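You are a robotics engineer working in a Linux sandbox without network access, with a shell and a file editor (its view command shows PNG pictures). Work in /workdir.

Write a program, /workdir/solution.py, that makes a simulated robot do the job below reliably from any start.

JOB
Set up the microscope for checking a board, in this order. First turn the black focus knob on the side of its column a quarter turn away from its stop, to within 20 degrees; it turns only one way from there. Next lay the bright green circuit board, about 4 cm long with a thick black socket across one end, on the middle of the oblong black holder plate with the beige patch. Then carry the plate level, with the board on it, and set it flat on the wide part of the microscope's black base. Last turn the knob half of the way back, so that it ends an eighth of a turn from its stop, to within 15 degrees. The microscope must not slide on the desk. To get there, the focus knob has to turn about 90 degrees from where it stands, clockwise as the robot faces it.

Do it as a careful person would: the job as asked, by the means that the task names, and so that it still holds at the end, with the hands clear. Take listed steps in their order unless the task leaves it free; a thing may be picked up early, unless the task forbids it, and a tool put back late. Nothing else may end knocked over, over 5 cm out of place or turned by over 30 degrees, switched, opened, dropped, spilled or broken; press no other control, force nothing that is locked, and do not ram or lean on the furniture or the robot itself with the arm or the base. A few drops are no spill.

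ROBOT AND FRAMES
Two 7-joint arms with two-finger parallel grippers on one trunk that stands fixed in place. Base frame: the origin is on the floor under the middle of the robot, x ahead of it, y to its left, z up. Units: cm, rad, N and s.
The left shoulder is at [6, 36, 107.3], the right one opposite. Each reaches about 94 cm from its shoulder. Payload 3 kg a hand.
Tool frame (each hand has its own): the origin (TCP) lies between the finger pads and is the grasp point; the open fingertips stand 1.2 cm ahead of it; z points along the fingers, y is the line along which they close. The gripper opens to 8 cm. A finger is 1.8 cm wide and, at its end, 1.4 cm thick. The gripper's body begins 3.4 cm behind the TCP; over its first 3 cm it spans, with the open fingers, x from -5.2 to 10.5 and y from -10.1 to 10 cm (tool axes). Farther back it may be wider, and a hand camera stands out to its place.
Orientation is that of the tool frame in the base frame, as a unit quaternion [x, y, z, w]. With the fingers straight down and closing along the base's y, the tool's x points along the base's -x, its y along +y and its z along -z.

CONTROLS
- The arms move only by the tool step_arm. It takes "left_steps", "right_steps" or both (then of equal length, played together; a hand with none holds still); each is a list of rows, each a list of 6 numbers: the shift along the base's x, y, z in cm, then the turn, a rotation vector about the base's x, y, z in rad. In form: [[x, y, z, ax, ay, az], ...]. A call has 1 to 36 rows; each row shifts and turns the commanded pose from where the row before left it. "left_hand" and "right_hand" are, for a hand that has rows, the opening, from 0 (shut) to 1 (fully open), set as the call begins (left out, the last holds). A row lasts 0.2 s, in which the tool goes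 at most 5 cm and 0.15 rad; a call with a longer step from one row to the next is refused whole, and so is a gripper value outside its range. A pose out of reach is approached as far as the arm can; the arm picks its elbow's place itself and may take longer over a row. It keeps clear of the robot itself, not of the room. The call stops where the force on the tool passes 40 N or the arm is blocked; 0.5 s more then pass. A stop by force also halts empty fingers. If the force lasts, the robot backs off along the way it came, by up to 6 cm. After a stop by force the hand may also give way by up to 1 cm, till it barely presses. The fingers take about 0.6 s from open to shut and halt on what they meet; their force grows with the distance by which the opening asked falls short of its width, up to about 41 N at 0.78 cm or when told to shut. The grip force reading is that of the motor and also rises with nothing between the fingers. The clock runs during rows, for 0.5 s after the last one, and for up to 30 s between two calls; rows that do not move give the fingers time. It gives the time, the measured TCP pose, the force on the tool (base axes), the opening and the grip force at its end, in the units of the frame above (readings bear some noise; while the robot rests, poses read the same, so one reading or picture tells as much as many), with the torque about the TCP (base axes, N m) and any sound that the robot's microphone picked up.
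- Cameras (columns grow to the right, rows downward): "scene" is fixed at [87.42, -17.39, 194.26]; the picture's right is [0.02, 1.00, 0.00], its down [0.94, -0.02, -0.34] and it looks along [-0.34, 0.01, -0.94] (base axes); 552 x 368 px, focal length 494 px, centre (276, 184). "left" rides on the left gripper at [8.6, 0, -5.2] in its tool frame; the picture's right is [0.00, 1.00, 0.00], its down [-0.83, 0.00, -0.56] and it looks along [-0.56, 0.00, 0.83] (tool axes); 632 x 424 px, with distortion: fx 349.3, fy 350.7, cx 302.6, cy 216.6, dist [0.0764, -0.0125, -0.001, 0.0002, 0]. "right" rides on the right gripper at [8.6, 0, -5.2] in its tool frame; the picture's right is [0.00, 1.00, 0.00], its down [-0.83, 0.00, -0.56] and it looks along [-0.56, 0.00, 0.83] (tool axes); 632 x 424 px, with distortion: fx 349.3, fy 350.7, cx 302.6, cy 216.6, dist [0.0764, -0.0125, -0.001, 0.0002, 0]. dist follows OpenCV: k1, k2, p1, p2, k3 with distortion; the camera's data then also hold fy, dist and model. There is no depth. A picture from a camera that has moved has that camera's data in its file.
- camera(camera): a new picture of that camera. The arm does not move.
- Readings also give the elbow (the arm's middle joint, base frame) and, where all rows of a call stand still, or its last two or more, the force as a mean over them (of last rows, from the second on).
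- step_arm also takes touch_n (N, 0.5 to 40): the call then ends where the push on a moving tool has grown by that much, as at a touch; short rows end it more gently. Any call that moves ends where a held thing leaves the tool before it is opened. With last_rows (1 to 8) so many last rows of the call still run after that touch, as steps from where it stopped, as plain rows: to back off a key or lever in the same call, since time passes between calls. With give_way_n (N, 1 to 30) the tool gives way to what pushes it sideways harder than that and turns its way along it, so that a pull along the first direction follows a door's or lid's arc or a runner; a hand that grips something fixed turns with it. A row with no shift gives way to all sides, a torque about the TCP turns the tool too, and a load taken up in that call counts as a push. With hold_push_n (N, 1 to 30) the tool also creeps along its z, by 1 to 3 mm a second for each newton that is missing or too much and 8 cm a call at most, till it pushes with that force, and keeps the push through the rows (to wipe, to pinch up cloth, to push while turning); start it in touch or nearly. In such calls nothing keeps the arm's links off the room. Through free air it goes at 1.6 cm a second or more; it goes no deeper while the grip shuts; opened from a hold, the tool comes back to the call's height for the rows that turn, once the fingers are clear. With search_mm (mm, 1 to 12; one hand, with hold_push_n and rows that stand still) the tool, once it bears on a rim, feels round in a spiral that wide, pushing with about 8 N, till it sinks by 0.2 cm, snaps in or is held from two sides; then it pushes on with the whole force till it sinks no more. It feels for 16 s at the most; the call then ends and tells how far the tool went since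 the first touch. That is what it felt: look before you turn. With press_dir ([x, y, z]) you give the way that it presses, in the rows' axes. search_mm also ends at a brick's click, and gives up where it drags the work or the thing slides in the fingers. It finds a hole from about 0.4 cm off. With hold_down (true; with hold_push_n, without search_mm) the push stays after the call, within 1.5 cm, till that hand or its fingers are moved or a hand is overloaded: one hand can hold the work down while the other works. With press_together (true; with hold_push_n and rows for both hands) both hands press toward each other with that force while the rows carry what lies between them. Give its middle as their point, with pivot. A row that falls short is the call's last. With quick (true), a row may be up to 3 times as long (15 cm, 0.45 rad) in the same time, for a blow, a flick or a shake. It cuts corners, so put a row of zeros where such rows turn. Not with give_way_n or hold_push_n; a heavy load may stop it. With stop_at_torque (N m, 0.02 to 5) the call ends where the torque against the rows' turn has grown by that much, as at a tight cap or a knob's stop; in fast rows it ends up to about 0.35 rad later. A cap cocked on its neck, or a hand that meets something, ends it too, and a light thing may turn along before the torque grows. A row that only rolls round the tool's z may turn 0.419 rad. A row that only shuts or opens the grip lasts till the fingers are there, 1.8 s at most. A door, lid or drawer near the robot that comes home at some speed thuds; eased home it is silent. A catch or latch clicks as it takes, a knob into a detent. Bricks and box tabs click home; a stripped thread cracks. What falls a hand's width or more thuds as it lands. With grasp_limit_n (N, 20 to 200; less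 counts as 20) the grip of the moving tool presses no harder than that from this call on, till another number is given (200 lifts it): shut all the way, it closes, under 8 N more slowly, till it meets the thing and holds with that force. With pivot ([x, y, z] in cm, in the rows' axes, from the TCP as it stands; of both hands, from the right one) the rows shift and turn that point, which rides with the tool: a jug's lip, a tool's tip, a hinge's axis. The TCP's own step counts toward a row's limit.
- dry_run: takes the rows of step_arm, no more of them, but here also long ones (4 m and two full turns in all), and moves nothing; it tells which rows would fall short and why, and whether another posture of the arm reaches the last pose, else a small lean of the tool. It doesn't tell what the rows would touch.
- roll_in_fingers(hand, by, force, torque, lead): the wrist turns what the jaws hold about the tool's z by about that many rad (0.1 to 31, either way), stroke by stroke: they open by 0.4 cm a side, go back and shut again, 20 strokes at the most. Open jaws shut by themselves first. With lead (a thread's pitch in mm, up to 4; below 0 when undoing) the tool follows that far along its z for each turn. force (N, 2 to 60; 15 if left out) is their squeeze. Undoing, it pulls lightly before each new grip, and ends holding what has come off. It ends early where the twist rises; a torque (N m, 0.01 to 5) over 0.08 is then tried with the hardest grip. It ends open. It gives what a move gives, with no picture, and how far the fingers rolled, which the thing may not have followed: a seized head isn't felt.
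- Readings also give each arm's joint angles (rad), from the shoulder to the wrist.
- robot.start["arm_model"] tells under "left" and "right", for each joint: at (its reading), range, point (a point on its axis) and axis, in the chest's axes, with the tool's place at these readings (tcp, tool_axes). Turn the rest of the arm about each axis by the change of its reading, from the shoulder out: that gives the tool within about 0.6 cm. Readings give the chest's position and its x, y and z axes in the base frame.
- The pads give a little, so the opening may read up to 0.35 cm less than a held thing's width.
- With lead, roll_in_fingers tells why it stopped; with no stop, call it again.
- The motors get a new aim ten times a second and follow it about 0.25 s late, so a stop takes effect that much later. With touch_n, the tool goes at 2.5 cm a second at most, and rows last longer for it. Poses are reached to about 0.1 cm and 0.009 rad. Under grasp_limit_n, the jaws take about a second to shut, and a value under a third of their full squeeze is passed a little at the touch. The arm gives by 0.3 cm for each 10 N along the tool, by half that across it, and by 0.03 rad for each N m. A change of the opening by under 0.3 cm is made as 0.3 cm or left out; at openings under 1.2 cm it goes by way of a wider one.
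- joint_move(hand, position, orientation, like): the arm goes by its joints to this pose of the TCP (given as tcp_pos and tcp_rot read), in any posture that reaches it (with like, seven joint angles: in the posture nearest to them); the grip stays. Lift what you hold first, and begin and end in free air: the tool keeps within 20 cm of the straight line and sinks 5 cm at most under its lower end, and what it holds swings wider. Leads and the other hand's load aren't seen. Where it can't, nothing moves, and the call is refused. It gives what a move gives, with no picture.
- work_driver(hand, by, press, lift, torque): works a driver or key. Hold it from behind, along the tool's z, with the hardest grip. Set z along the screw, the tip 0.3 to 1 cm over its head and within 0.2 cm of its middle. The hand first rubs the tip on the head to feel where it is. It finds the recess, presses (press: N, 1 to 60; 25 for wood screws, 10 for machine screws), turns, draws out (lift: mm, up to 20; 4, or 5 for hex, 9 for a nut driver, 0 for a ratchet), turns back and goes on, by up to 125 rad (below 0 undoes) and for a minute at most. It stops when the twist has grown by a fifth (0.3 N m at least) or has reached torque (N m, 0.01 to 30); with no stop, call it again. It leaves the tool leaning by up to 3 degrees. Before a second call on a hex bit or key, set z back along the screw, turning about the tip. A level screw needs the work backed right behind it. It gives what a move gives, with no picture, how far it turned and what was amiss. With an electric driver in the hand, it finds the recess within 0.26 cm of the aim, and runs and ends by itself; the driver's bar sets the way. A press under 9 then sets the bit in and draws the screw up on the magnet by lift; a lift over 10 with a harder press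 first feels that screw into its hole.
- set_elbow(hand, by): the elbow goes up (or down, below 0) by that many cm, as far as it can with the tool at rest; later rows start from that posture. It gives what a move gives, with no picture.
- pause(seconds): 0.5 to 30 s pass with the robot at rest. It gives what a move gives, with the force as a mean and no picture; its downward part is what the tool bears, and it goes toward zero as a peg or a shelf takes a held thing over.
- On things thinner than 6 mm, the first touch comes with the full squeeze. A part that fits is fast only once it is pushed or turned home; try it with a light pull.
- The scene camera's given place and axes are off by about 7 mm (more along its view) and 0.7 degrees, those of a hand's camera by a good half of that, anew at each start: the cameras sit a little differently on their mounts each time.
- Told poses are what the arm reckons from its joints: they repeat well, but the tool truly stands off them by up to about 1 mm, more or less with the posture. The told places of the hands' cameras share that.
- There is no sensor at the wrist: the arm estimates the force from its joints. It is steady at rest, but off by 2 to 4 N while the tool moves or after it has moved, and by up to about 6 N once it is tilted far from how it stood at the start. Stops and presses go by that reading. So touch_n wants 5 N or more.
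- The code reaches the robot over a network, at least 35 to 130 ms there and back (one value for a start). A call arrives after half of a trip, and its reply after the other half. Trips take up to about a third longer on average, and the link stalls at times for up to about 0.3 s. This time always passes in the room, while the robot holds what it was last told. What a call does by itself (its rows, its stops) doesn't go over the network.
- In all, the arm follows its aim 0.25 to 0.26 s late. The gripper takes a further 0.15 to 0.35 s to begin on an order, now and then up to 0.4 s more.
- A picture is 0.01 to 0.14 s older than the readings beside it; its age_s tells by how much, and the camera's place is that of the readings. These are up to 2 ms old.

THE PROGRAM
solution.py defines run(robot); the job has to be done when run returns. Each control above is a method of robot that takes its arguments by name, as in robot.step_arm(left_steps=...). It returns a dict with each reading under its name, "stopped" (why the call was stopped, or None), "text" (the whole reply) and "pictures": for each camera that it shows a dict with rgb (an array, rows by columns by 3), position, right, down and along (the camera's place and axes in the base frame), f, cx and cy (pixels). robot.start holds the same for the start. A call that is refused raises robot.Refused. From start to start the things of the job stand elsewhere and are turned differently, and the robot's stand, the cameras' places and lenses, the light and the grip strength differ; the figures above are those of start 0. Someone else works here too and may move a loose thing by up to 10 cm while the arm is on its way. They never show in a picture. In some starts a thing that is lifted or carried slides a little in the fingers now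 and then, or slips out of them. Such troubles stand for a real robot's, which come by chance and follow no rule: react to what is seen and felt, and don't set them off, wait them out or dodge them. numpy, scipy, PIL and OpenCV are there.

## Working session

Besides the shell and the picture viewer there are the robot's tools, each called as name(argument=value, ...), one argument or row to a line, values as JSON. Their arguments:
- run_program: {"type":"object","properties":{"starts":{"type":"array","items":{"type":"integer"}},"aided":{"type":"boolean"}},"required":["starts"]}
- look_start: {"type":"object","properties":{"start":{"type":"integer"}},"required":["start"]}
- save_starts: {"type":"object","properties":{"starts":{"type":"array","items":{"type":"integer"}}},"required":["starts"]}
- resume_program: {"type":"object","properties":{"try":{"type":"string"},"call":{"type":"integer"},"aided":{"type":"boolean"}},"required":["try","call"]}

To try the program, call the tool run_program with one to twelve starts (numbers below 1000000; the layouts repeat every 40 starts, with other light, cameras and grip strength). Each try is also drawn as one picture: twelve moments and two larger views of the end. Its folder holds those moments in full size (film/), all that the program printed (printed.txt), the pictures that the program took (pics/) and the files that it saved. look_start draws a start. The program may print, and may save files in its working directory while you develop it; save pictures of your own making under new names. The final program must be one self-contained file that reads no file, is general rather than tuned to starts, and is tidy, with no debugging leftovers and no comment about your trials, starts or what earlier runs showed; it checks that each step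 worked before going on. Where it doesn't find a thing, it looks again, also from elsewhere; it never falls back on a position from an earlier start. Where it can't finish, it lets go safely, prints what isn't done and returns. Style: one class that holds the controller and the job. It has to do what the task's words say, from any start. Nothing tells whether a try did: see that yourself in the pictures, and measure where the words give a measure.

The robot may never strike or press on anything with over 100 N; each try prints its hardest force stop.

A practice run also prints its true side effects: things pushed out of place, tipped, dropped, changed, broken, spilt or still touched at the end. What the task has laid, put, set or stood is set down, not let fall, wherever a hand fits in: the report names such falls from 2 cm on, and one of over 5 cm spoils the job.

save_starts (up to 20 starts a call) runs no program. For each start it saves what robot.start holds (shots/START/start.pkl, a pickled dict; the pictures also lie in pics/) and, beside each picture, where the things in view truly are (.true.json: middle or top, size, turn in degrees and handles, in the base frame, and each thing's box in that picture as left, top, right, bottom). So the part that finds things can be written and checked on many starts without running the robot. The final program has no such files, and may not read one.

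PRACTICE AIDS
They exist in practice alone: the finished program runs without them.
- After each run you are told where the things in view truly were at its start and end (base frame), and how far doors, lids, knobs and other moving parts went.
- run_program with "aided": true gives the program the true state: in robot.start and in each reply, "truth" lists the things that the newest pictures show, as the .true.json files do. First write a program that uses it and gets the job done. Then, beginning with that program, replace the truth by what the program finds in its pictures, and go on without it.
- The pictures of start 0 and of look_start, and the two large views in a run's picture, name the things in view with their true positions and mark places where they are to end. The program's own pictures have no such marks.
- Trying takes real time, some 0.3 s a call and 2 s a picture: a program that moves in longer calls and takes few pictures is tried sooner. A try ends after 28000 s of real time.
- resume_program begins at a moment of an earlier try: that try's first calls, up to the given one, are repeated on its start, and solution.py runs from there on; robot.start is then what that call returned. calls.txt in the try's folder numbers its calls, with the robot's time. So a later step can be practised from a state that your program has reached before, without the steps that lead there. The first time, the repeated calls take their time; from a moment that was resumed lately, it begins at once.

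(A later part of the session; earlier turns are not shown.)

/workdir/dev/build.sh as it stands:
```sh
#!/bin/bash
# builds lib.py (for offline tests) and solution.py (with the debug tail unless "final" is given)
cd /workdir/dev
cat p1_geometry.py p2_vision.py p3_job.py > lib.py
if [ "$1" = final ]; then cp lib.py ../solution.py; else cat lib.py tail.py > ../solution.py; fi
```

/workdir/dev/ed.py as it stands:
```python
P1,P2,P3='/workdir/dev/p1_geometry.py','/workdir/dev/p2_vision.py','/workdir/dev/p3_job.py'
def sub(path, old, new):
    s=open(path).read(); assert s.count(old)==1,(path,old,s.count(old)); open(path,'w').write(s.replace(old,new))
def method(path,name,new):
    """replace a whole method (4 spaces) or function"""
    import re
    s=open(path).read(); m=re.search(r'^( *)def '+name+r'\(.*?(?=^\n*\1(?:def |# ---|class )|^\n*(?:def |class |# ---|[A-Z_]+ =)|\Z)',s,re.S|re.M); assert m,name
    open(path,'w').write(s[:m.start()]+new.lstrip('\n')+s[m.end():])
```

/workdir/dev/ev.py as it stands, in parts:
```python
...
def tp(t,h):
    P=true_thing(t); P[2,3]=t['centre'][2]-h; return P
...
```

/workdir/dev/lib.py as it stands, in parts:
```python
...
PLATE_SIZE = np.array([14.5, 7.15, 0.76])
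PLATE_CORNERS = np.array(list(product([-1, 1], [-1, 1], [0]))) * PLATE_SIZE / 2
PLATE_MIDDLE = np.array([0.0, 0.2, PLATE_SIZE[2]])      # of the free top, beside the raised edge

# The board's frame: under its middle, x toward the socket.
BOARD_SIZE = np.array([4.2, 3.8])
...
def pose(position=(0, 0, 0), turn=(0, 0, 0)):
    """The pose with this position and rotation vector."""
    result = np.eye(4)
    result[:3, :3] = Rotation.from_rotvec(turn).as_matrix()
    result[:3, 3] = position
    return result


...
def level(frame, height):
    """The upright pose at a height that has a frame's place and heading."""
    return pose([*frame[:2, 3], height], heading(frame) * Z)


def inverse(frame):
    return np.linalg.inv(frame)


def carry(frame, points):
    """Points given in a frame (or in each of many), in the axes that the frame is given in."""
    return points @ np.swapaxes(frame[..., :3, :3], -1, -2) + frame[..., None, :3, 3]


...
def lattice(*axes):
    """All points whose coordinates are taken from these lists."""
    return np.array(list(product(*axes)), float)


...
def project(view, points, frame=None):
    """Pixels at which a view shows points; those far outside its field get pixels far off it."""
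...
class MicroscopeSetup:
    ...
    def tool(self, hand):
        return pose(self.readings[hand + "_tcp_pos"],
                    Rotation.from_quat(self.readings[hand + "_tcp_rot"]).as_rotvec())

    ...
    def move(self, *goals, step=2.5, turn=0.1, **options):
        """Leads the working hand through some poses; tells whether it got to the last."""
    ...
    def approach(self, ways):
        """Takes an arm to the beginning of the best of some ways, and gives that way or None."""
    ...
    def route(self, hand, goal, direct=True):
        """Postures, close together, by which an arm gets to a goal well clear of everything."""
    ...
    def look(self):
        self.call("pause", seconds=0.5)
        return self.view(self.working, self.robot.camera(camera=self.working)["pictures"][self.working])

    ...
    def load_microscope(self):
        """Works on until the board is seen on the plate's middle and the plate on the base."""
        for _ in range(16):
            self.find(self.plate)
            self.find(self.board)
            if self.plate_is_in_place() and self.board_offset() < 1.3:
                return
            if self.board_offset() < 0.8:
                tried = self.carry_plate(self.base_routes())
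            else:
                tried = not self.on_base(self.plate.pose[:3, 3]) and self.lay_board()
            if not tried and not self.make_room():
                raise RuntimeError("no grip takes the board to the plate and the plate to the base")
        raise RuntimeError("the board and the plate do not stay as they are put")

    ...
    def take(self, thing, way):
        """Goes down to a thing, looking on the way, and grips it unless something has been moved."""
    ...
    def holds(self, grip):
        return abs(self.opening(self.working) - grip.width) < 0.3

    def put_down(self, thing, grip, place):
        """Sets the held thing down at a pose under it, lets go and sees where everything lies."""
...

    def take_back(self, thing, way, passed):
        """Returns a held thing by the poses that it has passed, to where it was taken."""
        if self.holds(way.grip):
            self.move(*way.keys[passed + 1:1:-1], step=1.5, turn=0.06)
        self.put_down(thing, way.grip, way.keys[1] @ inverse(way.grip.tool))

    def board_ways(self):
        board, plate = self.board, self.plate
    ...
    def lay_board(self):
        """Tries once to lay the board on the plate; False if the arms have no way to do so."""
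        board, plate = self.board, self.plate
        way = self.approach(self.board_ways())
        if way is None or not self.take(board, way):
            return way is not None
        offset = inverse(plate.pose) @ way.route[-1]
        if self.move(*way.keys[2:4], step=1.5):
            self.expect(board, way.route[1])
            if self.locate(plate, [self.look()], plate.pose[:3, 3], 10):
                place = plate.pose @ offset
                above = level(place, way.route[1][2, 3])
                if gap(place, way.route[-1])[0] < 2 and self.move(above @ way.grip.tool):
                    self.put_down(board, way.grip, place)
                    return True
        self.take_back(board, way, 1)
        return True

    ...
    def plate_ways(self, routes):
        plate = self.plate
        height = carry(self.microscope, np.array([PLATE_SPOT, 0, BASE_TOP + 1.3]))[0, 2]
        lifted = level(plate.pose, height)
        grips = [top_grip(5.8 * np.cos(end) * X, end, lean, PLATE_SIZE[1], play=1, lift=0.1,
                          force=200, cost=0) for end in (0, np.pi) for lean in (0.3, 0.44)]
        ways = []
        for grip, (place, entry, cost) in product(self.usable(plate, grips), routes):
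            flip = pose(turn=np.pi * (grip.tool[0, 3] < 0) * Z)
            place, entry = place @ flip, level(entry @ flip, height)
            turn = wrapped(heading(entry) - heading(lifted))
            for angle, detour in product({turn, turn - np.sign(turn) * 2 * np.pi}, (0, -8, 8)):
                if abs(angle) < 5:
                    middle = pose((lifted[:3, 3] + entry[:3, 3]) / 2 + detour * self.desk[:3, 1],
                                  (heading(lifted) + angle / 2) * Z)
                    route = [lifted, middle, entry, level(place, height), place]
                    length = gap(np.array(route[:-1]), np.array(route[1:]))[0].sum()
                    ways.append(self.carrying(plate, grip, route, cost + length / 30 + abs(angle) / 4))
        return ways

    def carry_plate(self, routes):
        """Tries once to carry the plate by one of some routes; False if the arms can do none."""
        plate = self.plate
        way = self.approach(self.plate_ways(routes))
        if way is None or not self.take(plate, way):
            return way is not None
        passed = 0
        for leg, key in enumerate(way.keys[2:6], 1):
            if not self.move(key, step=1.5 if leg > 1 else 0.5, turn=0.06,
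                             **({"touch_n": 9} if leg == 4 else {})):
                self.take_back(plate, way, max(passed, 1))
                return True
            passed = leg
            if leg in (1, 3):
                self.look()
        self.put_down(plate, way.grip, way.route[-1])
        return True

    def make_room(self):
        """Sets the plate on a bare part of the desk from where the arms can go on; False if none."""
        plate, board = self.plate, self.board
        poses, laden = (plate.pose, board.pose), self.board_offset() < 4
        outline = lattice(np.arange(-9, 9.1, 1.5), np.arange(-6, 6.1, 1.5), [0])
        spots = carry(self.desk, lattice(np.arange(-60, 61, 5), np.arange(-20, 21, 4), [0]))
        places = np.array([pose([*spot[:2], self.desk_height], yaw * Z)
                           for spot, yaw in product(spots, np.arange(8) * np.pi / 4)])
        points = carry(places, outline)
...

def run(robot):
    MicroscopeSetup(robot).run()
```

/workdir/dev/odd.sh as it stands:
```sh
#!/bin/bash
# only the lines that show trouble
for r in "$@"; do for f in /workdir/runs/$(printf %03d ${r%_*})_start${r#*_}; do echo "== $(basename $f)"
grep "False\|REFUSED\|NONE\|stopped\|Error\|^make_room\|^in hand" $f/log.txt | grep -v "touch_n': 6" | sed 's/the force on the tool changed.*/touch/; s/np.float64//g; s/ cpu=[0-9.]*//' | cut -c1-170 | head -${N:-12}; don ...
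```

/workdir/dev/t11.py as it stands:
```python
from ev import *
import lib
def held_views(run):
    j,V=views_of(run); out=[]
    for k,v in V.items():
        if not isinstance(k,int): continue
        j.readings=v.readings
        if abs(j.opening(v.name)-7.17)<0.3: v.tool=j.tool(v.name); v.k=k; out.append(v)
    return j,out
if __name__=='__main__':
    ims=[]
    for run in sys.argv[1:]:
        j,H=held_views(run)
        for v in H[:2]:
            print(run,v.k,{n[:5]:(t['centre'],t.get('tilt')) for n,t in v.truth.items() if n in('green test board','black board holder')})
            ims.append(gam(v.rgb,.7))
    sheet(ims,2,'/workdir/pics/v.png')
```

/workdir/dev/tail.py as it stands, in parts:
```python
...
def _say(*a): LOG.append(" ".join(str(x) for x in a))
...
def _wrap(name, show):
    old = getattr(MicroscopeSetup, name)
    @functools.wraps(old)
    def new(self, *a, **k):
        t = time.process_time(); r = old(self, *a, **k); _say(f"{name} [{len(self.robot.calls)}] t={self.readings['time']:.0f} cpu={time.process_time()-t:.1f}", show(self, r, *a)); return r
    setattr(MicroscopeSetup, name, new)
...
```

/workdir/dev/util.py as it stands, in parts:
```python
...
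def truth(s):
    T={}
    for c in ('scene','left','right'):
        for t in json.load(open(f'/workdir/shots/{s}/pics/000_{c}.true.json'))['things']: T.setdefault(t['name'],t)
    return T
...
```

View /workdir/pics/v.png

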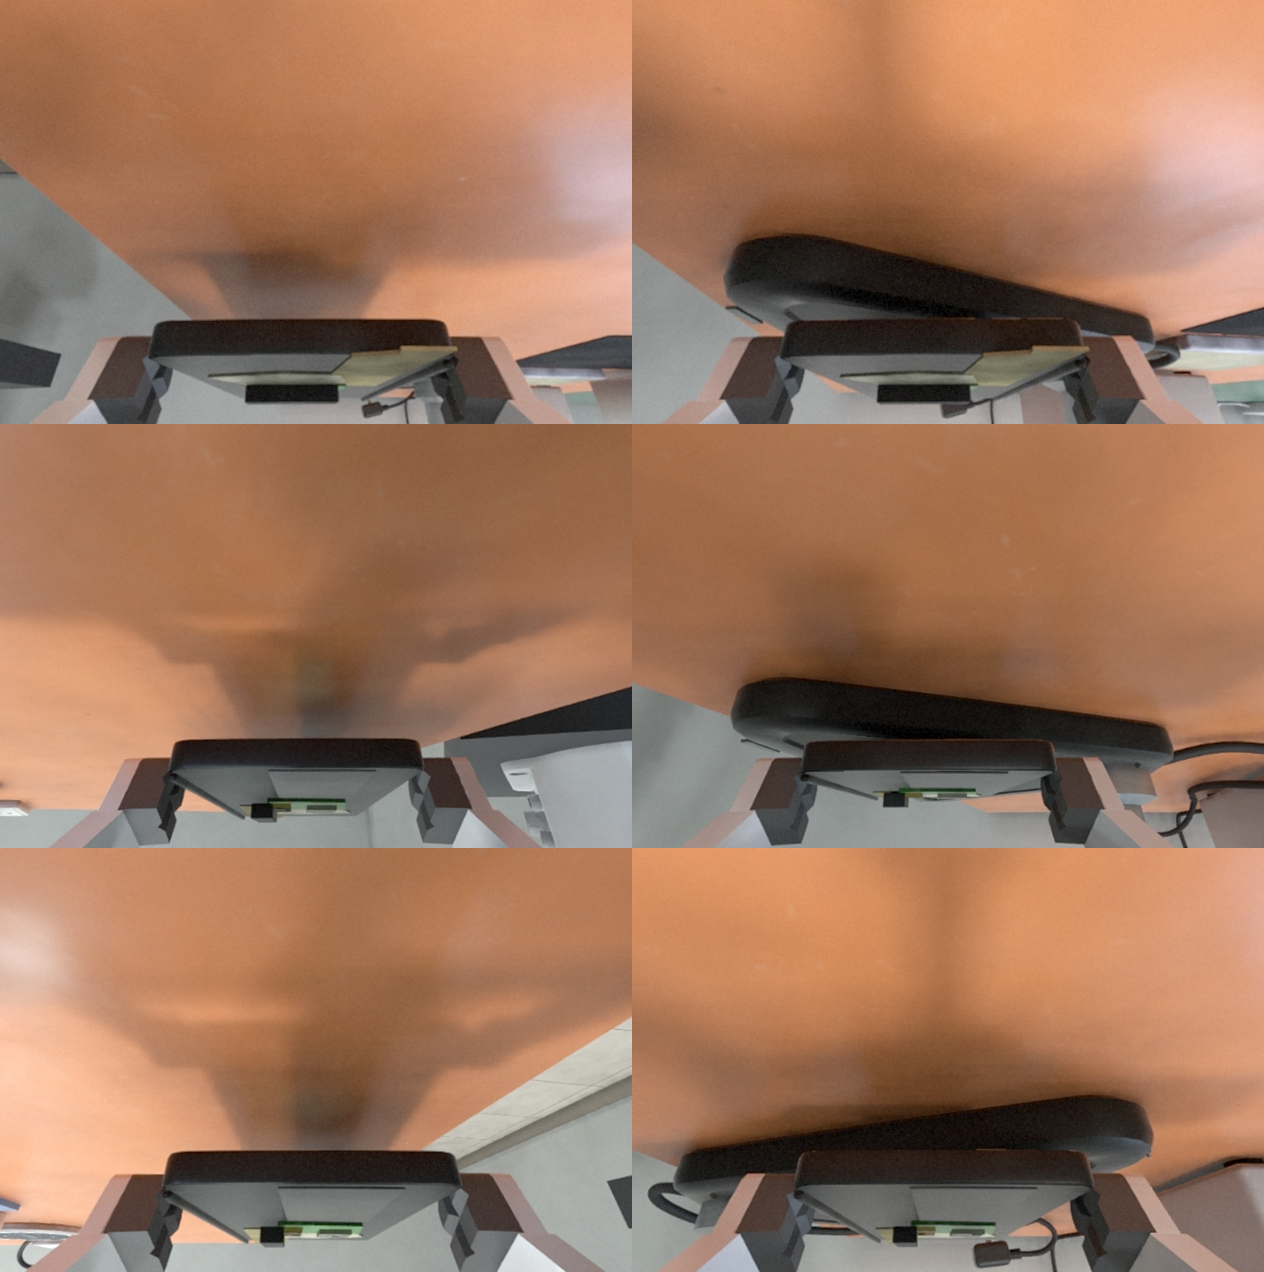

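```bash
cd /workdir/dev && cat > t12.py <<'EOF'
from t11 import *
def seen_turn(first, later, corners, hinge):
    pixels = project(first, corners)
    (left, top), (right, bottom) = np.clip([pixels.min(0), pixels.max(0)], 0, first.open.shape[::-1]).astype(int)
    if min(right - left, bottom - top) < 8:
        return None
    scores = cv2.matchTemplate(later.smooth, first.smooth[top:bottom, left:right], cv2.TM_CCOEFF_NORMED)
    rows, columns = np.indices(scores.shape)
    scores[(np.abs(columns - left) > 20) | (np.abs(rows - top) > 35)] = 0
    _, best, _, corner = cv2.minMaxLoc(scores)
    rate = (project(first, carry(hinge @ pose(turn=0.1 * Y) @ inverse(hinge), corners)) - pixels).mean(0) / 0.1
    return round(float(np.degrees(np.subtract(corner, (left, top)) @ rate / (rate @ rate))),1), round(best,2), (int(left),int(right),int(top),int(bottom)), tuple(int(x) for x in np.subtract(corner,(left,top)))
def one(run):
    j,H=held_views(run); out=[]
    if len(H)<2 or 'black board holder' not in H[0].truth: return out
    a,b=H[:2]; P=tp(a.truth['black board holder'],.5)
    for name,c in (('mid',lattice([-2.5,2.5],[-2.2,2.2],[.76,1.0])),('wide',lattice([-3.5,3.5],[-2.2,2.2],[.76]))):
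        out.append(f"{run} {name} {seen_turn(a,b,carry(P,c),a.tool)} true tilts {a.truth['black board holder'].get('tilt')} {b.truth.get('black board holder',{}).get('tilt')}")
    return out
if __name__=='__main__':
    with mp.Pool(2) as p: print('\n'.join(sum(p.map(one,sys.argv[1:],1),[])))
EOF
timeout 500 python3 t12.py 11_{0,4,7,9,11,15,17,26,34}
```

```text
11_0 mid (0.0, 0.97, (254, 372, 355, 379), (0, 0)) true tilts 1 1
11_0 wide (0.0, 0.96, (251, 375, 350, 376), (0, 0)) true tilts 1 1
11_4 mid (3.7, 0.81, (241, 356, 371, 390), (0, -10)) true tilts 0 4
11_4 wide (4.3, 0.81, (238, 359, 367, 387), (-1, -11)) true tilts 0 4
11_7 mid (-0.0, 0.92, (230, 363, 374, 394), (-1, 0)) true tilts 1 1
11_7 wide (-0.0, 0.9, (225, 367, 370, 390), (-1, 0)) true tilts 1 1
11_9 mid (-0.0, 0.96, (244, 373, 369, 391), (1, 0)) true tilts 0 0
11_9 wide (-0.0, 0.95, (240, 377, 365, 387), (1, 0)) true tilts 0 0
11_11 mid (0.0, 0.92, (248, 373, 366, 388), (-2, 0)) true tilts 0 0
11_11 wide (0.0, 0.89, (245, 378, 362, 385), (-2, 0)) true tilts 0 0
11_15 mid (0.0, 0.95, (243, 369, 370, 391), (0, 0)) true tilts 0 0
11_15 wide (0.0, 0.94, (239, 373, 365, 387), (0, 0)) true tilts 0 0
11_17 mid (0.0, 0.97, (235, 366, 384, 401), (0, 0)) true tilts 1 0
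11_17 wide (0.0, 0.99, (230, 370, 380, 397), (0, 0)) true tilts 1 0
11_26 mid (0.0, 0.95, (244, 362, 364, 385), (0, 0)) true tilts 0 0
11_26 wide (0.0, 0.92, (241, 366, 360, 382), (0, 0)) true tilts 0 0
11_34 mid (0.0, 0.97, (236, 366, 377, 397), (0, 0)) true tilts 1 0
11_34 wide (0.0, 0.96, (232, 370, 373, 392), (0, 0)) true tilts 1 0
```

```bash
cd /workdir/dev && python3 - <<'EOF'
from ed import *
method(P2,'seen_turn','''
def seen_turn(first, later, corners, hinge):
    """By what angle a body has turned about a hinge's y axis, in two views that move with the hinge.

    The body and the hinge are given as they were in the first view; None if the body is lost.
    """
    pixels = project(first, corners)
    size = first.open.shape[::-1]
    (left, top), (right, bottom) = np.clip([pixels.min(0), pixels.max(0)], 0, size).astype(int)
    if min(right - left, bottom - top) < 8:
        return None
    patch = first.smooth[top:bottom, left:right]
    scores = cv2.matchTemplate(later.smooth, patch, cv2.TM_CCOEFF_NORMED)
    rows, columns = np.indices(scores.shape)
    scores[(np.abs(columns - left) > 20) | (np.abs(rows - top) > 30)] = 0
    _, best, _, corner = cv2.minMaxLoc(scores)
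    turned = project(first, carry(hinge @ pose(turn=0.1 * Y) @ inverse(hinge), corners))
    rate = (turned - pixels).mean(0) / 0.1
    return np.subtract(corner, (left, top)) @ rate / (rate @ rate) if best > 0.6 else None
''')
sub(P1,'''PLATE_MIDDLE = np.array([0.0, 0.2, PLATE_SIZE[2]])      # of the free top, beside the raised edge
''','''PLATE_MIDDLE = np.array([0.0, 0.2, PLATE_SIZE[2]])      # of the free top, beside the raised edge
PLATE_FIELD = np.array(list(product([-2.5, 2.5], [-2.2, 2.2], [0.76, 1.0])))     # round the board
''')
method(P3,'carry_plate','''
    def carry_plate(self, routes):
        """Tries once to carry the plate by one of some routes; False if the arms can do none.

        Where the plate sags in the fingers, the hand tips back to keep it level.
        """
        plate = self.plate
        way = self.approach(self.plate_ways(routes))
        if way is None or not self.take(plate, way):
            return way is not None
        view, hinge, planned = self.look(), self.tool(way.hand), way.keys[2:6]
        goal, setbacks = 2, 0
        while goal < 6 and setbacks < 3 and self.holds(way.grip):
            if self.move(*way.keys[max(goal - 1, 2):goal + 1], step=0.5, turn=0.05, touch_n=10):
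                goal += 1
            else:
                setbacks += 1
            sag = seen_turn(view, self.look(), carry(plate.pose, PLATE_FIELD), hinge)
            if sag is not None:
                way.keys[2:6] = [key @ pose(turn=-sag * Y) for key in planned]
        if goal < 6:
            self.take_back(plate, way, max(goal - 1, 2))
        else:
            self.put_down(plate, way.grip, way.route[-1])
        return True
''')
method(P3,'take_back','''
    def take_back(self, thing, way, passed):
        """Returns a held thing from the last key pose that it has passed to where it was taken."""
        if self.holds(way.grip):
            self.move(*way.keys[passed:1:-1], step=0.5, turn=0.05, touch_n=10)
        self.put_down(thing, way.grip, way.keys[1] @ inverse(way.grip.tool))
''')
sub(P3,"self.take_back(board, way, 1)","self.take_back(board, way, 2)")
sub(P3,"BASE_TOP + 1.3]","BASE_TOP + 1.7]")
s=open('tail.py').read()
s=s.replace("def run(robot):","""_turn = seen_turn
def seen_turn(*a):
    r = _turn(*a); _say("in hand sag" if r is None or abs(r) > 0.02 else "sag", None if r is None else round(np.degrees(r), 1)); return r
_wrap("make_room", lambda s, r: f"{r}")
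_wrap("take_back", lambda s, r, t, w, p: f"False {t.name} {p}")
def run(robot):""")
open('tail.py','w').write(s)
EOF
./build.sh && python3 -c "import lib" && sed -n '/^def seen_turn/,/^def stereo/p' lib.py | tail -5
```

```text
    rate = (turned - pixels).mean(0) / 0.1
    return np.subtract(corner, (left, top)) @ rate / (rate @ rate) if best > 0.6 else None


def stereo_points(first, second):
```

```bash
cd /workdir/dev && sed -i 's/step=0.5, turn=0.05, touch_n=10/step=1, turn=0.06, touch_n=10/' p3_job.py && ./build.sh && grep -n "touch_n=10" lib.py
```

```text
843:            self.move(backed(self.tool(self.working)), touch_n=10)
1384:            self.move(*way.keys[passed:1:-1], step=1, turn=0.06, touch_n=10)
1462:            if self.move(*way.keys[max(goal - 1, 2):goal + 1], step=1, turn=0.06, touch_n=10):
```

run_program(
  starts=[36,1,2,3,6,8,10,12,16,18,19,20],
  aided=true,
)

```text
start 36: the program ran to its end; ended at 253 s after 149 calls; force stops 0; side effects: none; picture: runs/012_start36/film.png
truly, at the start (base frame, cm): focus knob middle [83.3, -17.0, 96.0], turned to -0.0 degrees (shut 0.0, open 300.0); green test board middle [72.2, 46.1, 76.3], turned 47.0 degrees; board holder top [73.9, 10.7, 76.8], turned -48.0 degrees; black board holder middle [73.6, 10.4, 76.5], turned -48.0 degrees; stereo microscope middle [76.6, -20.8, 92.6], turned 177.0 degrees; microscope light key middle [83.1, -21.1, 109.4], slid to -0.0 (shut 0.0, open 0.2)
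truly, at the end (base frame, cm): focus knob middle [83.3, -17.0, 96.8], turned to 44.8 degrees (shut 0.0, open 300.0); green test board middle [74.2, -20.7, 78.8], turned 12.0 degrees; board holder top [74.3, -20.6, 78.4], turned -78.0 degrees; black board holder middle [74.0, -20.7, 78.1], turned -78.0 degrees; stereo microscope middle [76.6, -20.8, 92.6], turned 177.0 degrees
truly, parts that move: focus knob turns from 0 (shut) to 300 (open) degrees: -0 at the start, -0 to 90.1 on the way, 44.8 at the end; microscope light key slides from 0 (shut) to 2 (open) mm: -0 at the start, -0 to -0 on the way, -0 at the end; microscope head slides from 0 (shut) to 50 (open) mm: -0 at the start, -0 to 15 on the way, 7.5 at the end; alcohol pump dish slides from 0 (shut) to 6 (open) mm: -0 at the start, -0 to -0 on the way, -0 at the end; fifth organiser lid turns from 0 (shut) to 120 (open) degrees: -0 at the start, -0 to -0 on the way, -0 at the end; fourth organiser lid turns from 0 (shut) to 120 (open) degrees: -0 at the start, -0 to -0 on the way, -0 at the end; third organiser lid turns from 0 (shut) to 120 (open) degrees: -0 at the start, -0 to -0 on the way, -0 at the end; first organiser lid turns from 0 (shut) to 120 (open) degrees: -0 at the start, -0 to -0 on the way, -0 at the end
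The microscope is set up.

start 1: the program ran to its end; ended at 259 s after 158 calls; force stops 0; side effects: none; picture: runs/012_start1/film.png
truly, at the start (base frame, cm): focus knob middle [80.9, -17.4, 96.0], turned to -0.0 degrees (shut 0.0, open 300.0); green test board middle [68.8, 26.4, 76.3], turned -159.0 degrees; board holder top [66.2, 14.6, 76.8], turned 149.0 degrees; black board holder middle [66.4, 14.9, 76.5], turned 149.0 degrees; stereo microscope middle [74.4, -21.6, 92.6], turned 180.0 degrees; microscope light key middle [80.9, -21.5, 109.4], slid to -0.0 (shut 0.0, open 0.2); microscope head middle [72.7, -22.1, 97.2], slid to -0.0 (shut 0.0, open 5.0)
truly, at the end (base frame, cm): focus knob middle [80.9, -17.4, 96.8], turned to 44.6 degrees (shut 0.0, open 300.0); green test board middle [70.4, -20.4, 78.8], turned -180.0 degrees; board holder top [70.7, -20.4, 78.4], turned 90.0 degrees; black board holder middle [71.1, -20.4, 78.1], turned 90.0 degrees; stereo microscope middle [74.4, -21.6, 92.6], turned 180.0 degrees
truly, parts that move: focus knob turns from 0 (shut) to 300 (open) degrees: -0 at the start, -0 to 89.6 on the way, 44.6 at the end; microscope light key slides from 0 (shut) to 2 (open) mm: -0 at the start, -0 to -0 on the way, -0 at the end; microscope head slides from 0 (shut) to 50 (open) mm: -0 at the start, -0 to 14.9 on the way, 7.4 at the end; alcohol pump dish slides from 0 (shut) to 6 (open) mm: -0 at the start, -0 to -0 on the way, -0 at the end; second organiser lid turns from 0 (shut) to 120 (open) degrees: -0 at the start, -0 to -0 on the way, -0 at the end; third organiser lid turns from 0 (shut) to 120 (open) degrees: -0 at the start, -0 to -0 on the way, -0 at the end; first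 organiser lid turns from 0 (shut) to 120 (open) degrees: -0 at the start, -0 to -0 on the way, -0 at the end; fourth organiser lid turns from 0 (shut) to 120 (open) degrees: -0 at the start, -0 to -0 on the way, -0 at the end
The microscope is set up.

start 2: the program ran to its end; ended at 245 s after 149 calls; force stops 0; side effects: none; picture: runs/012_start2/film.png
truly, at the start (base frame, cm): focus knob middle [91.6, -15.9, 96.0], turned to -0.0 degrees (shut 0.0, open 300.0); green test board middle [44.6, 14.6, 76.3], turned 109.0 degrees; board holder top [77.6, -1.6, 76.8], turned -146.0 degrees; black board holder middle [77.4, -1.3, 76.5], turned -146.0 degrees; stereo microscope middle [88.9, -23.1, 92.6], turned -143.0 degrees; microscope light key middle [94.1, -19.2, 109.4], slid to -0.0 (shut 0.0, open 0.2); microscope head middle [87.9, -24.6, 97.2], slid to -0.0 (shut 0.0, open 5.0)
truly, at the end (base frame, cm): focus knob middle [91.6, -15.9, 96.8], turned to 45.1 degrees (shut 0.0, open 300.0); green test board middle [85.6, -24.7, 78.8], turned 126.0 degrees; board holder top [85.3, -24.7, 78.4], turned 126.0 degrees; black board holder middle [85.6, -24.5, 78.1], turned 126.0 degrees; stereo microscope middle [88.9, -23.1, 92.6], turned -143.0 degrees
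truly, parts that move: focus knob turns from 0 (shut) to 300 (open) degrees: -0 at the start, -0 to 90.6 on the way, 45.1 at the end; microscope light key slides from 0 (shut) to 2 (open) mm: -0 at the start, -0 to -0 on the way, -0 at the end; microscope head slides from 0 (shut) to 50 (open) mm: -0 at the start, -0 to 15.1 on the way, 7.5 at the end; alcohol pump dish slides from 0 (shut) to 6 (open) mm: -0 at the start, -0 to -0 on the way, -0 at the end; first organiser lid turns from 0 (shut) to 120 (open) degrees: -0 at the start, -0 to -0 on the way, -0 at the end; second organiser lid turns from 0 (shut) to 120 (open) degrees: -0 at the start, -0 to -0 on the way, -0 at the end; third organiser lid turns from 0 (shut) to 120 (open) degrees: -0 at the start, -0 to -0 on the way, -0 at the end; fifth organiser lid turns from 0 (shut) to 120 (open) degrees: -0 at the start, -0 to -0 on the way, -0 at the end
The microscope is set up.

start 3: the program ran to its end; ended at 219 s after 132 calls; force stops 0; side effects: none; picture: runs/012_start3/film.png
truly, at the start (base frame, cm): focus knob middle [73.6, -16.1, 96.0], turned to -0.0 degrees (shut 0.0, open 300.0); green test board middle [60.5, 23.8, 76.3], turned 177.0 degrees; board holder top [71.4, 15.1, 76.8], turned 130.0 degrees; black board holder middle [71.7, 15.3, 76.5], turned 130.0 degrees; stereo microscope middle [66.4, -18.7, 92.6], turned 167.0 degrees; microscope light key middle [72.7, -20.1, 109.4], slid to -0.0 (shut 0.0, open 0.2); microscope head middle [64.6, -18.9, 97.2], slid to -0.0 (shut 0.0, open 5.0)
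truly, at the end (base frame, cm): focus knob middle [73.6, -16.1, 96.8], turned to 49.9 degrees (shut 0.0, open 300.0); green test board middle [63.1, -16.6, 78.8], turned 79.0 degrees; board holder top [62.8, -16.9, 78.4], turned 77.0 degrees; black board holder middle [63.2, -17.0, 78.1], turned 77.0 degrees; stereo microscope middle [66.4, -18.7, 92.6], turned 167.0 degrees
truly, parts that move: focus knob turns from 0 (shut) to 300 (open) degrees: -0 at the start, -0 to 89.2 on the way, 49.9 at the end; microscope light key slides from 0 (shut) to 2 (open) mm: -0 at the start, -0 to -0 on the way, -0 at the end; microscope head slides from 0 (shut) to 50 (open) mm: -0 at the start, -0 to 14.9 on the way, 8.3 at the end; first organiser lid turns from 0 (shut) to 120 (open) degrees: -0 at the start, -0 to -0 on the way, -0 at the end; second organiser lid turns from 0 (shut) to 120 (open) degrees: -0 at the start, -0 to -0 on the way, -0 at the end
The microscope is set up.

start 6: the program ran to its end; ended at 286 s after 181 calls; force stops 0; side effects: none; picture: runs/012_start6/film.png
truly, at the start (base frame, cm): focus knob middle [55.9, -17.4, 96.0], turned to -0.0 degrees (shut 0.0, open 300.0); green test board middle [35.4, 23.3, 76.3], turned -156.0 degrees; board holder top [42.8, 0.4, 76.8], turned 179.0 degrees; black board holder middle [42.8, 0.8, 76.5], turned 179.0 degrees; stereo microscope middle [49.4, -21.6, 92.6], turned 180.0 degrees; microscope light key middle [55.9, -21.5, 109.4], slid to -0.0 (shut 0.0, open 0.2); microscope head middle [47.7, -22.1, 97.2], slid to -0.0 (shut 0.0, open 5.0)
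truly, at the end (base frame, cm): focus knob middle [55.9, -17.4, 96.7], turned to 44.1 degrees (shut 0.0, open 300.0); green test board middle [46.2, -21.0, 78.8], turned -89.0 degrees; board holder top [46.4, -20.6, 78.4], turned -90.0 degrees; black board holder middle [46.0, -20.6, 78.1], turned -90.0 degrees; stereo microscope middle [49.4, -21.6, 92.6], turned 180.0 degrees; microscope light key middle [55.9, -21.5, 109.4], slid to -0.0 (shut 0.0, open 0.2); microscope head middle [47.7, -22.1, 97.9], slid to 0.73 (shut 0.0, open 5.0)
truly, parts that move: focus knob turns from 0 (shut) to 300 (open) degrees: -0 at the start, -0 to 89.8 on the way, 44.1 at the end; microscope light key slides from 0 (shut) to 2 (open) mm: -0 at the start, -0 to -0 on the way, -0 at the end; microscope head slides from 0 (shut) to 50 (open) mm: -0 at the start, -0 to 15 on the way, 7.3 at the end; alcohol pump dish slides from 0 (shut) to 6 (open) mm: -0 at the start, -0 to -0 on the way, -0 at the end; first organiser lid turns from 0 (shut) to 120 (open) degrees: -0 at the start, -0 to -0 on the way, -0 at the end; second organiser lid turns from 0 (shut) to 120 (open) degrees: -0 at the start, -0 to -0 on the way, -0 at the end; third organiser lid turns from 0 (shut) to 120 (open) degrees: -0 at the start, -0 to -0 on the way, -0 at the end
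The microscope is set up.

start 8: the program ran to its end; ended at 203 s after 123 calls; force stops 0; side effects: none; picture: runs/012_start8/film.png
truly, at the start (base frame, cm): focus knob middle [58.5, 34.4, 96.0], turned to -0.0 degrees (shut 0.0, open 300.0); green test board middle [37.5, 75.7, 76.3], turned 2.0 degrees; board holder top [37.6, 59.3, 76.8], turned 70.0 degrees; black board holder middle [38.0, 59.2, 76.5], turned 70.0 degrees; stereo microscope middle [58.8, 42.0, 92.6], turned 55.0 degrees; microscope light key middle [55.1, 36.7, 109.4], slid to -0.0 (shut 0.0, open 0.2); microscope head middle [59.4, 43.8, 97.2], slid to -0.0 (shut 0.0, open 5.0)
truly, at the end (base frame, cm): focus knob middle [58.5, 34.4, 96.7], turned to 44.3 degrees (shut 0.0, open 300.0); green test board middle [59.2, 45.6, 78.8], turned 54.0 degrees; board holder top [59.2, 45.6, 78.4], turned 145.0 degrees; black board holder middle [59.4, 45.9, 78.1], turned 145.0 degrees; stereo microscope middle [58.8, 42.0, 92.6], turned 55.0 degrees; microscope light key middle [55.1, 36.7, 109.4], slid to -0.0 (shut 0.0, open 0.2); microscope head middle [59.4, 43.8, 97.9], slid to 0.74 (shut 0.0, open 5.0)
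truly, parts that move: focus knob turns from 0 (shut) to 300 (open) degrees: -0 at the start, -0 to 89.3 on the way, 44.3 at the end; microscope light key slides from 0 (shut) to 2 (open) mm: -0 at the start, -0 to -0 on the way, -0 at the end; microscope head slides from 0 (shut) to 50 (open) mm: -0 at the start, -0 to 14.9 on the way, 7.4 at the end; alcohol pump dish slides from 0 (shut) to 6 (open) mm: -0 at the start, -0 to -0 on the way, -0 at the end; first organiser lid turns from 0 (shut) to 120 (open) degrees: -0 at the start, -0 to -0 on the way, -0 at the end; third organiser lid turns from 0 (shut) to 120 (open) degrees: -0 at the start, -0 to -0 on the way, -0 at the end; second organiser lid turns from 0 (shut) to 120 (open) degrees: -0 at the start, -0 to -0 on the way, -0 at the end
The microscope is set up.

start 10: the program ran to its end; ended at 259 s after 161 calls; force stops 0; side effects: none; picture: runs/012_start10/film.png
truly, at the start (base frame, cm): focus knob middle [80.9, -12.4, 96.0], turned to -0.0 degrees (shut 0.0, open 300.0); green test board middle [79.9, 14.7, 76.3], turned -122.0 degrees; board holder top [67.0, 11.5, 76.8], turned 131.0 degrees; black board holder middle [67.3, 11.7, 76.5], turned 131.0 degrees; stereo microscope middle [74.4, -16.5, 92.6], turned -180.0 degrees; microscope light key middle [80.9, -16.5, 109.4], slid to -0.0 (shut 0.0, open 0.2); microscope head middle [72.7, -17.1, 97.2], slid to -0.0 (shut 0.0, open 5.0)
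truly, at the end (base frame, cm): focus knob middle [80.9, -12.4, 96.8], turned to 45.1 degrees (shut 0.0, open 300.0); green test board middle [71.1, -15.7, 78.8], turned 179.0 degrees; board holder top [70.6, -15.7, 78.4], turned 90.0 degrees; black board holder middle [71.0, -15.7, 78.1], turned 90.0 degrees; stereo microscope middle [74.4, -16.5, 92.6], turned -180.0 degrees
truly, parts that move: focus knob turns from 0 (shut) to 300 (open) degrees: -0 at the start, -0 to 89.5 on the way, 45.1 at the end; microscope light key slides from 0 (shut) to 2 (open) mm: -0 at the start, -0 to -0 on the way, -0 at the end; microscope head slides from 0 (shut) to 50 (open) mm: -0 at the start, -0 to 14.9 on the way, 7.5 at the end; alcohol pump dish slides from 0 (shut) to 6 (open) mm: -0 at the start, -0 to -0 on the way, -0 at the end; first organiser lid turns from 0 (shut) to 120 (open) degrees: -0 at the start, -0 to -0 on the way, -0 at the end; second organiser lid turns from 0 (shut) to 120 (open) degrees: -0 at the start, -0 to -0 on the way, -0 at the end
The microscope is set up.

start 12: the program ran to its end; ended at 421 s after 275 calls; force stops 0; side effects: none; picture: runs/012_start12/film.png
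truly, at the start (base frame, cm): focus knob middle [76.2, -11.6, 96.0], turned to -0.0 degrees (shut 0.0, open 300.0); green test board middle [72.4, 22.5, 76.3], turned 39.0 degrees; board holder top [78.7, 10.3, 76.8], turned 84.0 degrees; black board holder middle [79.1, 10.2, 76.5], turned 84.0 degrees; stereo microscope middle [69.4, -15.2, 92.6], turned 176.0 degrees; microscope light key middle [75.9, -15.6, 109.4], slid to -0.0 (shut 0.0, open 0.2); microscope head middle [67.6, -15.6, 97.2], slid to -0.0 (shut 0.0, open 5.0)
truly, at the end (base frame, cm): focus knob middle [76.2, -11.6, 96.8], turned to 44.6 degrees (shut 0.0, open 300.0); green test board middle [65.7, -13.6, 78.8], turned 175.0 degrees; board holder top [65.4, -13.7, 78.4], turned 85.0 degrees; black board holder middle [65.8, -13.7, 78.1], turned 85.0 degrees; stereo microscope middle [69.4, -15.2, 92.6], turned 176.0 degrees
truly, parts that move: focus knob turns from 0 (shut) to 300 (open) degrees: -0 at the start, -0 to 89.6 on the way, 44.6 at the end; microscope light key slides from 0 (shut) to 2 (open) mm: -0 at the start, -0 to -0 on the way, -0 at the end; microscope head slides from 0 (shut) to 50 (open) mm: -0 at the start, -0 to 14.9 on the way, 7.4 at the end; alcohol pump dish slides from 0 (shut) to 6 (open) mm: -0 at the start, -0 to -0 on the way, -0 at the end; first organiser lid turns from 0 (shut) to 120 (open) degrees: -0 at the start, -0 to -0 on the way, -0 at the end; second organiser lid turns from 0 (shut) to 120 (open) degrees: -0 at the start, -0 to -0 on the way, -0 at the end; third organiser lid turns from 0 (shut) to 120 (open) degrees: -0 at the start, -0 to -0 on the way, -0 at the end
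The microscope is set up.

start 16: the program ran to its end; ended at 278 s after 174 calls; force stops 0; side effects: none; picture: runs/012_start16/film.png
truly, at the start (base frame, cm): focus knob middle [80.9, -12.4, 96.0], turned to -0.0 degrees (shut 0.0, open 300.0); green test board middle [71.2, 42.5, 76.3], turned 46.0 degrees; board holder top [66.3, 23.2, 76.8], turned -99.0 degrees; black board holder middle [65.9, 23.3, 76.5], turned -99.0 degrees; stereo microscope middle [74.4, -16.6, 92.6], turned 180.0 degrees; microscope light key middle [80.9, -16.5, 109.4], slid to -0.0 (shut 0.0, open 0.2); microscope head middle [72.7, -17.1, 97.2], slid to -0.0 (shut 0.0, open 5.0)
truly, at the end (base frame, cm): focus knob middle [80.9, -12.4, 96.7], turned to 44.3 degrees (shut 0.0, open 300.0); green test board middle [71.6, -15.6, 78.8], turned 0.0 degrees; board holder top [71.6, -15.7, 78.4], turned -89.0 degrees; black board holder middle [71.2, -15.7, 78.1], turned -89.0 degrees; stereo microscope middle [74.4, -16.6, 92.6], turned 180.0 degrees
truly, parts that move: focus knob turns from 0 (shut) to 300 (open) degrees: -0 at the start, -0 to 88.9 on the way, 44.3 at the end; microscope light key slides from 0 (shut) to 2 (open) mm: -0 at the start, -0 to -0 on the way, -0 at the end; microscope head slides from 0 (shut) to 50 (open) mm: -0 at the start, -0 to 14.8 on the way, 7.4 at the end; alcohol pump dish slides from 0 (shut) to 6 (open) mm: -0 at the start, -0 to -0 on the way, -0 at the end; first organiser lid turns from 0 (shut) to 120 (open) degrees: -0 at the start, -0 to -0 on the way, -0 at the end; second organiser lid turns from 0 (shut) to 120 (open) degrees: -0 at the start, -0 to -0 on the way, -0 at the end; third organiser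 lid turns from 0 (shut) to 120 (open) degrees: -0 at the start, -0 to -0 on the way, -0 at the end
The microscope is set up.

start 18: the program ran to its end; ended at 318 s after 203 calls; force stops 0; side effects: none; picture: runs/012_start18/film.png
truly, at the start (base frame, cm): focus knob middle [80.9, -17.4, 96.0], turned to -0.0 degrees (shut 0.0, open 300.0); green test board middle [71.5, 21.5, 76.3], turned 92.0 degrees; board holder top [65.0, 3.9, 76.8], turned -147.0 degrees; black board holder middle [64.8, 4.2, 76.5], turned -147.0 degrees; stereo microscope middle [74.4, -21.5, 92.6], turned -180.0 degrees; microscope light key middle [80.9, -21.5, 109.4], slid to -0.0 (shut 0.0, open 0.2); microscope head middle [72.7, -22.1, 97.2], slid to -0.0 (shut 0.0, open 5.0)
truly, at the end (base frame, cm): focus knob middle [80.9, -17.4, 96.7], turned to 44.0 degrees (shut 0.0, open 300.0); green test board middle [70.7, -20.5, 78.8], turned 180.0 degrees; board holder top [71.5, -20.5, 78.4], turned -90.0 degrees; black board holder middle [71.1, -20.5, 78.1], turned -90.0 degrees; stereo microscope middle [74.4, -21.5, 92.6], turned -180.0 degrees
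truly, parts that move: focus knob turns from 0 (shut) to 300 (open) degrees: -0 at the start, -0 to 89.9 on the way, 44 at the end; microscope light key slides from 0 (shut) to 2 (open) mm: -0 at the start, -0 to -0 on the way, -0 at the end; microscope head slides from 0 (shut) to 50 (open) mm: -0 at the start, -0 to 15 on the way, 7.3 at the end; alcohol pump dish slides from 0 (shut) to 6 (open) mm: -0 at the start, -0 to -0 on the way, -0 at the end; fourth organiser lid turns from 0 (shut) to 120 (open) degrees: -0 at the start, -0 to -0 on the way, -0 at the end; third organiser lid turns from 0 (shut) to 120 (open) degrees: -0 at the start, -0 to -0 on the way, -0 at the end; fifth organiser lid turns from 0 (shut) to 120 (open) degrees: -0 at the start, -0 to -0 on the way, -0 at the end; second organiser lid turns from 0 (shut) to 120 (open) degrees: -0 at the start, -0 to -0 on the way, -0 at the end
The microscope is set up.

start 19: the program did not end by itself; ended at 141 s after 87 calls; force stops 0; side effects: none; picture: runs/012_start19/film.png
truly, at the start (base frame, cm): focus knob middle [90.5, 4.6, 96.0], turned to -0.0 degrees (shut 0.0, open 300.0); green test board middle [62.7, 25.5, 76.3], turned 82.0 degrees; board holder top [70.1, 19.8, 76.8], turned -128.0 degrees; black board holder middle [69.8, 20.0, 76.5], turned -128.0 degrees; stereo microscope middle [89.9, -3.1, 92.6], turned -127.0 degrees
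truly, at the end (base frame, cm): focus knob middle [90.5, 4.6, 97.5], turned to 89.2 degrees (shut 0.0, open 300.0); green test board middle [69.8, 19.8, 77.1], turned 51.0 degrees; board holder top [70.1, 19.8, 76.8], turned -128.0 degrees; black board holder middle [69.8, 20.0, 76.5], turned -128.0 degrees; stereo microscope middle [89.9, -3.1, 92.6], turned -127.0 degrees; blue phone battery middle [77.4, 32.3, 76.2], turned 139.0 degrees; blue screen cloth middle [70.5, 38.2, 76.3], its own corners [[76.1, 38.2, 76.3], [70.6, 43.7, 76.3], [64.9, 38.3, 76.3], [70.4, 32.8, 76.3]], 100% lying open; rosin pot lid middle [79.0, 41.3, 78.7], turned 135.0 degrees; alcohol pump dish middle [66.5, 44.5, 83.8], slid to -0.0 (shut 0.0, open 0.6); black rubber pad middle [91.7, 23.4, 76.0], turned 135.0 degrees; amber rosin pot middle [79.0, 41.3, 77.1], turned 135.0 degrees; alcohol pump pot middle [66.5, 44.5, 79.4], turned 135.0 degrees; white plastic sleeve middle [88.0, 36.2, 76.0], its own corners [[89.2, 26.9, 76.1], [95.7, 41.6, 76.0], [86.9, 45.5, 76.0], [80.4, 30.8, 76.0]], 100% lying open; small plastic sleeve middle [83.5, 41.4, 76.0], its own corners [[82.6, 36.4, 76.0], [87.5, 44.6, 76.0], [84.4, 46.5, 76.0], [79.5, 38.2, 76.0]], 100% lying open; white-battery phone frame middle [88.7, 37.4, 76.3], turned 63.0 degrees; first organiser lid middle [78.6, 45.2, 77.7], turned to -0.0 degrees (shut 0.0, open 120.0)
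truly, parts that move: focus knob turns from 0 (shut) to 300 (open) degrees: -0 at the start, -0 to 89.5 on the way, 89.2 at the end; microscope light key slides from 0 (shut) to 2 (open) mm: -0 at the start, -0 to -0 on the way, -0 at the end; microscope head slides from 0 (shut) to 50 (open) mm: -0 at the start, -0 to 14.9 on the way, 14.9 at the end; alcohol pump dish slides from 0 (shut) to 6 (open) mm: -0 at the start, -0 to -0 on the way, -0 at the end; first organiser lid turns from 0 (shut) to 120 (open) degrees: -0 at the start, -0 to -0 on the way, -0 at the end; third organiser lid turns from 0 (shut) to 120 (open) degrees: -0 at the start, -0 to -0 on the way, -0 at the end; fourth organiser lid turns from 0 (shut) to 120 (open) degrees: -0 at the start, -0 to -0 on the way, -0 at the end

start 20: the program ran to its end; ended at 457 s after 281 calls; force stops 0; side effects: none; picture: runs/012_start20/film.png
truly, at the start (base frame, cm): focus knob middle [60.4, 41.8, 96.0], turned to -0.0 degrees (shut 0.0, open 300.0); green test board middle [31.2, 55.5, 76.3], turned -28.0 degrees; board holder top [43.3, 56.7, 76.8], turned 43.0 degrees; black board holder middle [43.6, 56.4, 76.5], turned 43.0 degrees; stereo microscope middle [57.9, 34.5, 92.6], turned -142.0 degrees; microscope light key middle [62.9, 38.6, 109.4], slid to -0.0 (shut 0.0, open 0.2); microscope head middle [56.8, 33.0, 97.2], slid to -0.0 (shut 0.0, open 5.0)
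truly, at the end (base frame, cm): focus knob middle [60.4, 41.8, 96.7], turned to 43.3 degrees (shut 0.0, open 300.0); green test board middle [54.1, 33.4, 78.8], turned 127.0 degrees; board holder top [54.2, 33.0, 78.4], turned 128.0 degrees; black board holder middle [54.5, 33.3, 78.1], turned 128.0 degrees; stereo microscope middle [57.9, 34.5, 92.6], turned -142.0 degrees; microscope light key middle [62.9, 38.6, 109.4], slid to -0.0 (shut 0.0, open 0.2); microscope head middle [56.8, 33.0, 97.9], slid to 0.72 (shut 0.0, open 5.0)
truly, parts that move: focus knob turns from 0 (shut) to 300 (open) degrees: -0 at the start, -0 to 89.4 on the way, 43.3 at the end; microscope light key slides from 0 (shut) to 2 (open) mm: -0 at the start, -0 to -0 on the way, -0 at the end; microscope head slides from 0 (shut) to 50 (open) mm: -0 at the start, -0 to 14.9 on the way, 7.2 at the end; alcohol pump dish slides from 0 (shut) to 6 (open) mm: -0 at the start, -0 to -0 on the way, -0 at the end; first organiser lid turns from 0 (shut) to 120 (open) degrees: -0 at the start, -0 to -0 on the way, -0 at the end; second organiser lid turns from 0 (shut) to 120 (open) degrees: -0 at the start, -0 to -0 on the way, -0 at the end; fifth organiser lid turns from 0 (shut) to 120 (open) degrees: -0 at the start, -0 to -0 on the way, -0 at the end
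The microscope is set up.
```

```bash
cd /workdir/dev; ls -la ../runs/012_start19 | head -20; cat ../runs/012_start19/printed.txt | tail; tail -5 ../runs/012_start19/calls.txt | cut -c1-200; N=10 ./odd.sh 12_{36,1,2,3,6,8,10,12,16,18,20}
```

```text
total 1680
drwxr-xr-x  4 agent agent    4096 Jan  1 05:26 .
drwxr-xr-x 37 agent agent    4096 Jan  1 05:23 ..
-rw-r--r--  1 agent agent    1651 Jan  1  1970 calls.txt
drwxr-xr-x  2 agent agent    4096 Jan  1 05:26 film
-rw-r--r--  1 agent agent 1616008 Jan  1  1970 film.png
drwxr-xr-x  2 agent agent    4096 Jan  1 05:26 pics
-rw-r--r--  1 agent agent       0 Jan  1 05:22 printed.txt
-rw-r--r--  1 agent agent   81896 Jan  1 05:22 solution.py
83 135.2 s step_arm
84 137.9 s step_arm
85 139.9 s step_arm
86 140.9 s pause
87 141.1 s camera
== 012_start36
in hand sag 2.2
== 012_start1
take [71] t=116 circuit board False width 4.91
== 012_start2
== 012_start3
== 012_start6
take [81] t=137 holder plate False width 8.01
take [93] t=153 circuit board False width 4.89
== 012_start8
== 012_start10
  [60] stopped step_arm {} stopped in row 11 (left hand): the held thing left the tool; the commanded pose is now the measured one
take_back [65] t=112 False circuit board 2
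  [104] stopped step_arm {'touch_n': 10} stopped in row 4 (left hand): the held thing left the tool; the commanded pose is now the measured one
in hand sag None
take_back [111] t=176 False holder plate 2
== 012_start12
  [61] stopped step_arm {} stopped in row 14 (left hand): the held thing left the tool; the commanded pose is now the measured one
take_back [66] t=117 False circuit board 2
locate [74] t=126 circuit board False (75.36,17.10,75.78|104.7 t0.7)
take [75] t=127 circuit board False width 4.96
locate [89] t=143 circuit board False (75.37,17.19,75.82|101.6 t1.1)
take [90] t=145 circuit board False width 4.96
take [111] t=174 circuit board False width 4.9
take [129] t=198 circuit board False width 4.9
take [150] t=228 circuit board False width 4.93
take [171] t=258 circuit board False width 4.9
== 012_start16
  [61] stopped step_arm {} stopped in row 7 (left hand): the held thing left the tool; the commanded pose is now the measured one
take_back [66] t=110 False circuit board 2
take [99] t=158 holder plate False width 8.0
== 012_start18
  [108] stopped step_arm {'touch_n': 10} stopped in row 9 (left hand): the held thing left the tool; the commanded pose is now the measured one
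in hand sag None
take_back [115] t=184 False holder plate 2
== 012_start20
  [57] stopped step_arm {} stopped in row 5 (left hand): the held thing left the tool; the commanded pose is now the measured one
take_back [62] t=104 False circuit board 2
  [75] stopped step_arm {} stopped in row 11 (left hand): the held thing left the tool; the commanded pose is now the measured one
take_back [80] t=131 False circuit board 2
plan [80] t=131 n=0 NONE
plan [80] t=131 n=96 NONE
plan [80] t=131 n=96 NONE
plan [80] t=131 n=96 NONE
plan [80] t=131 n=96 NONE
plan [80] t=131 n=96 NONE
```

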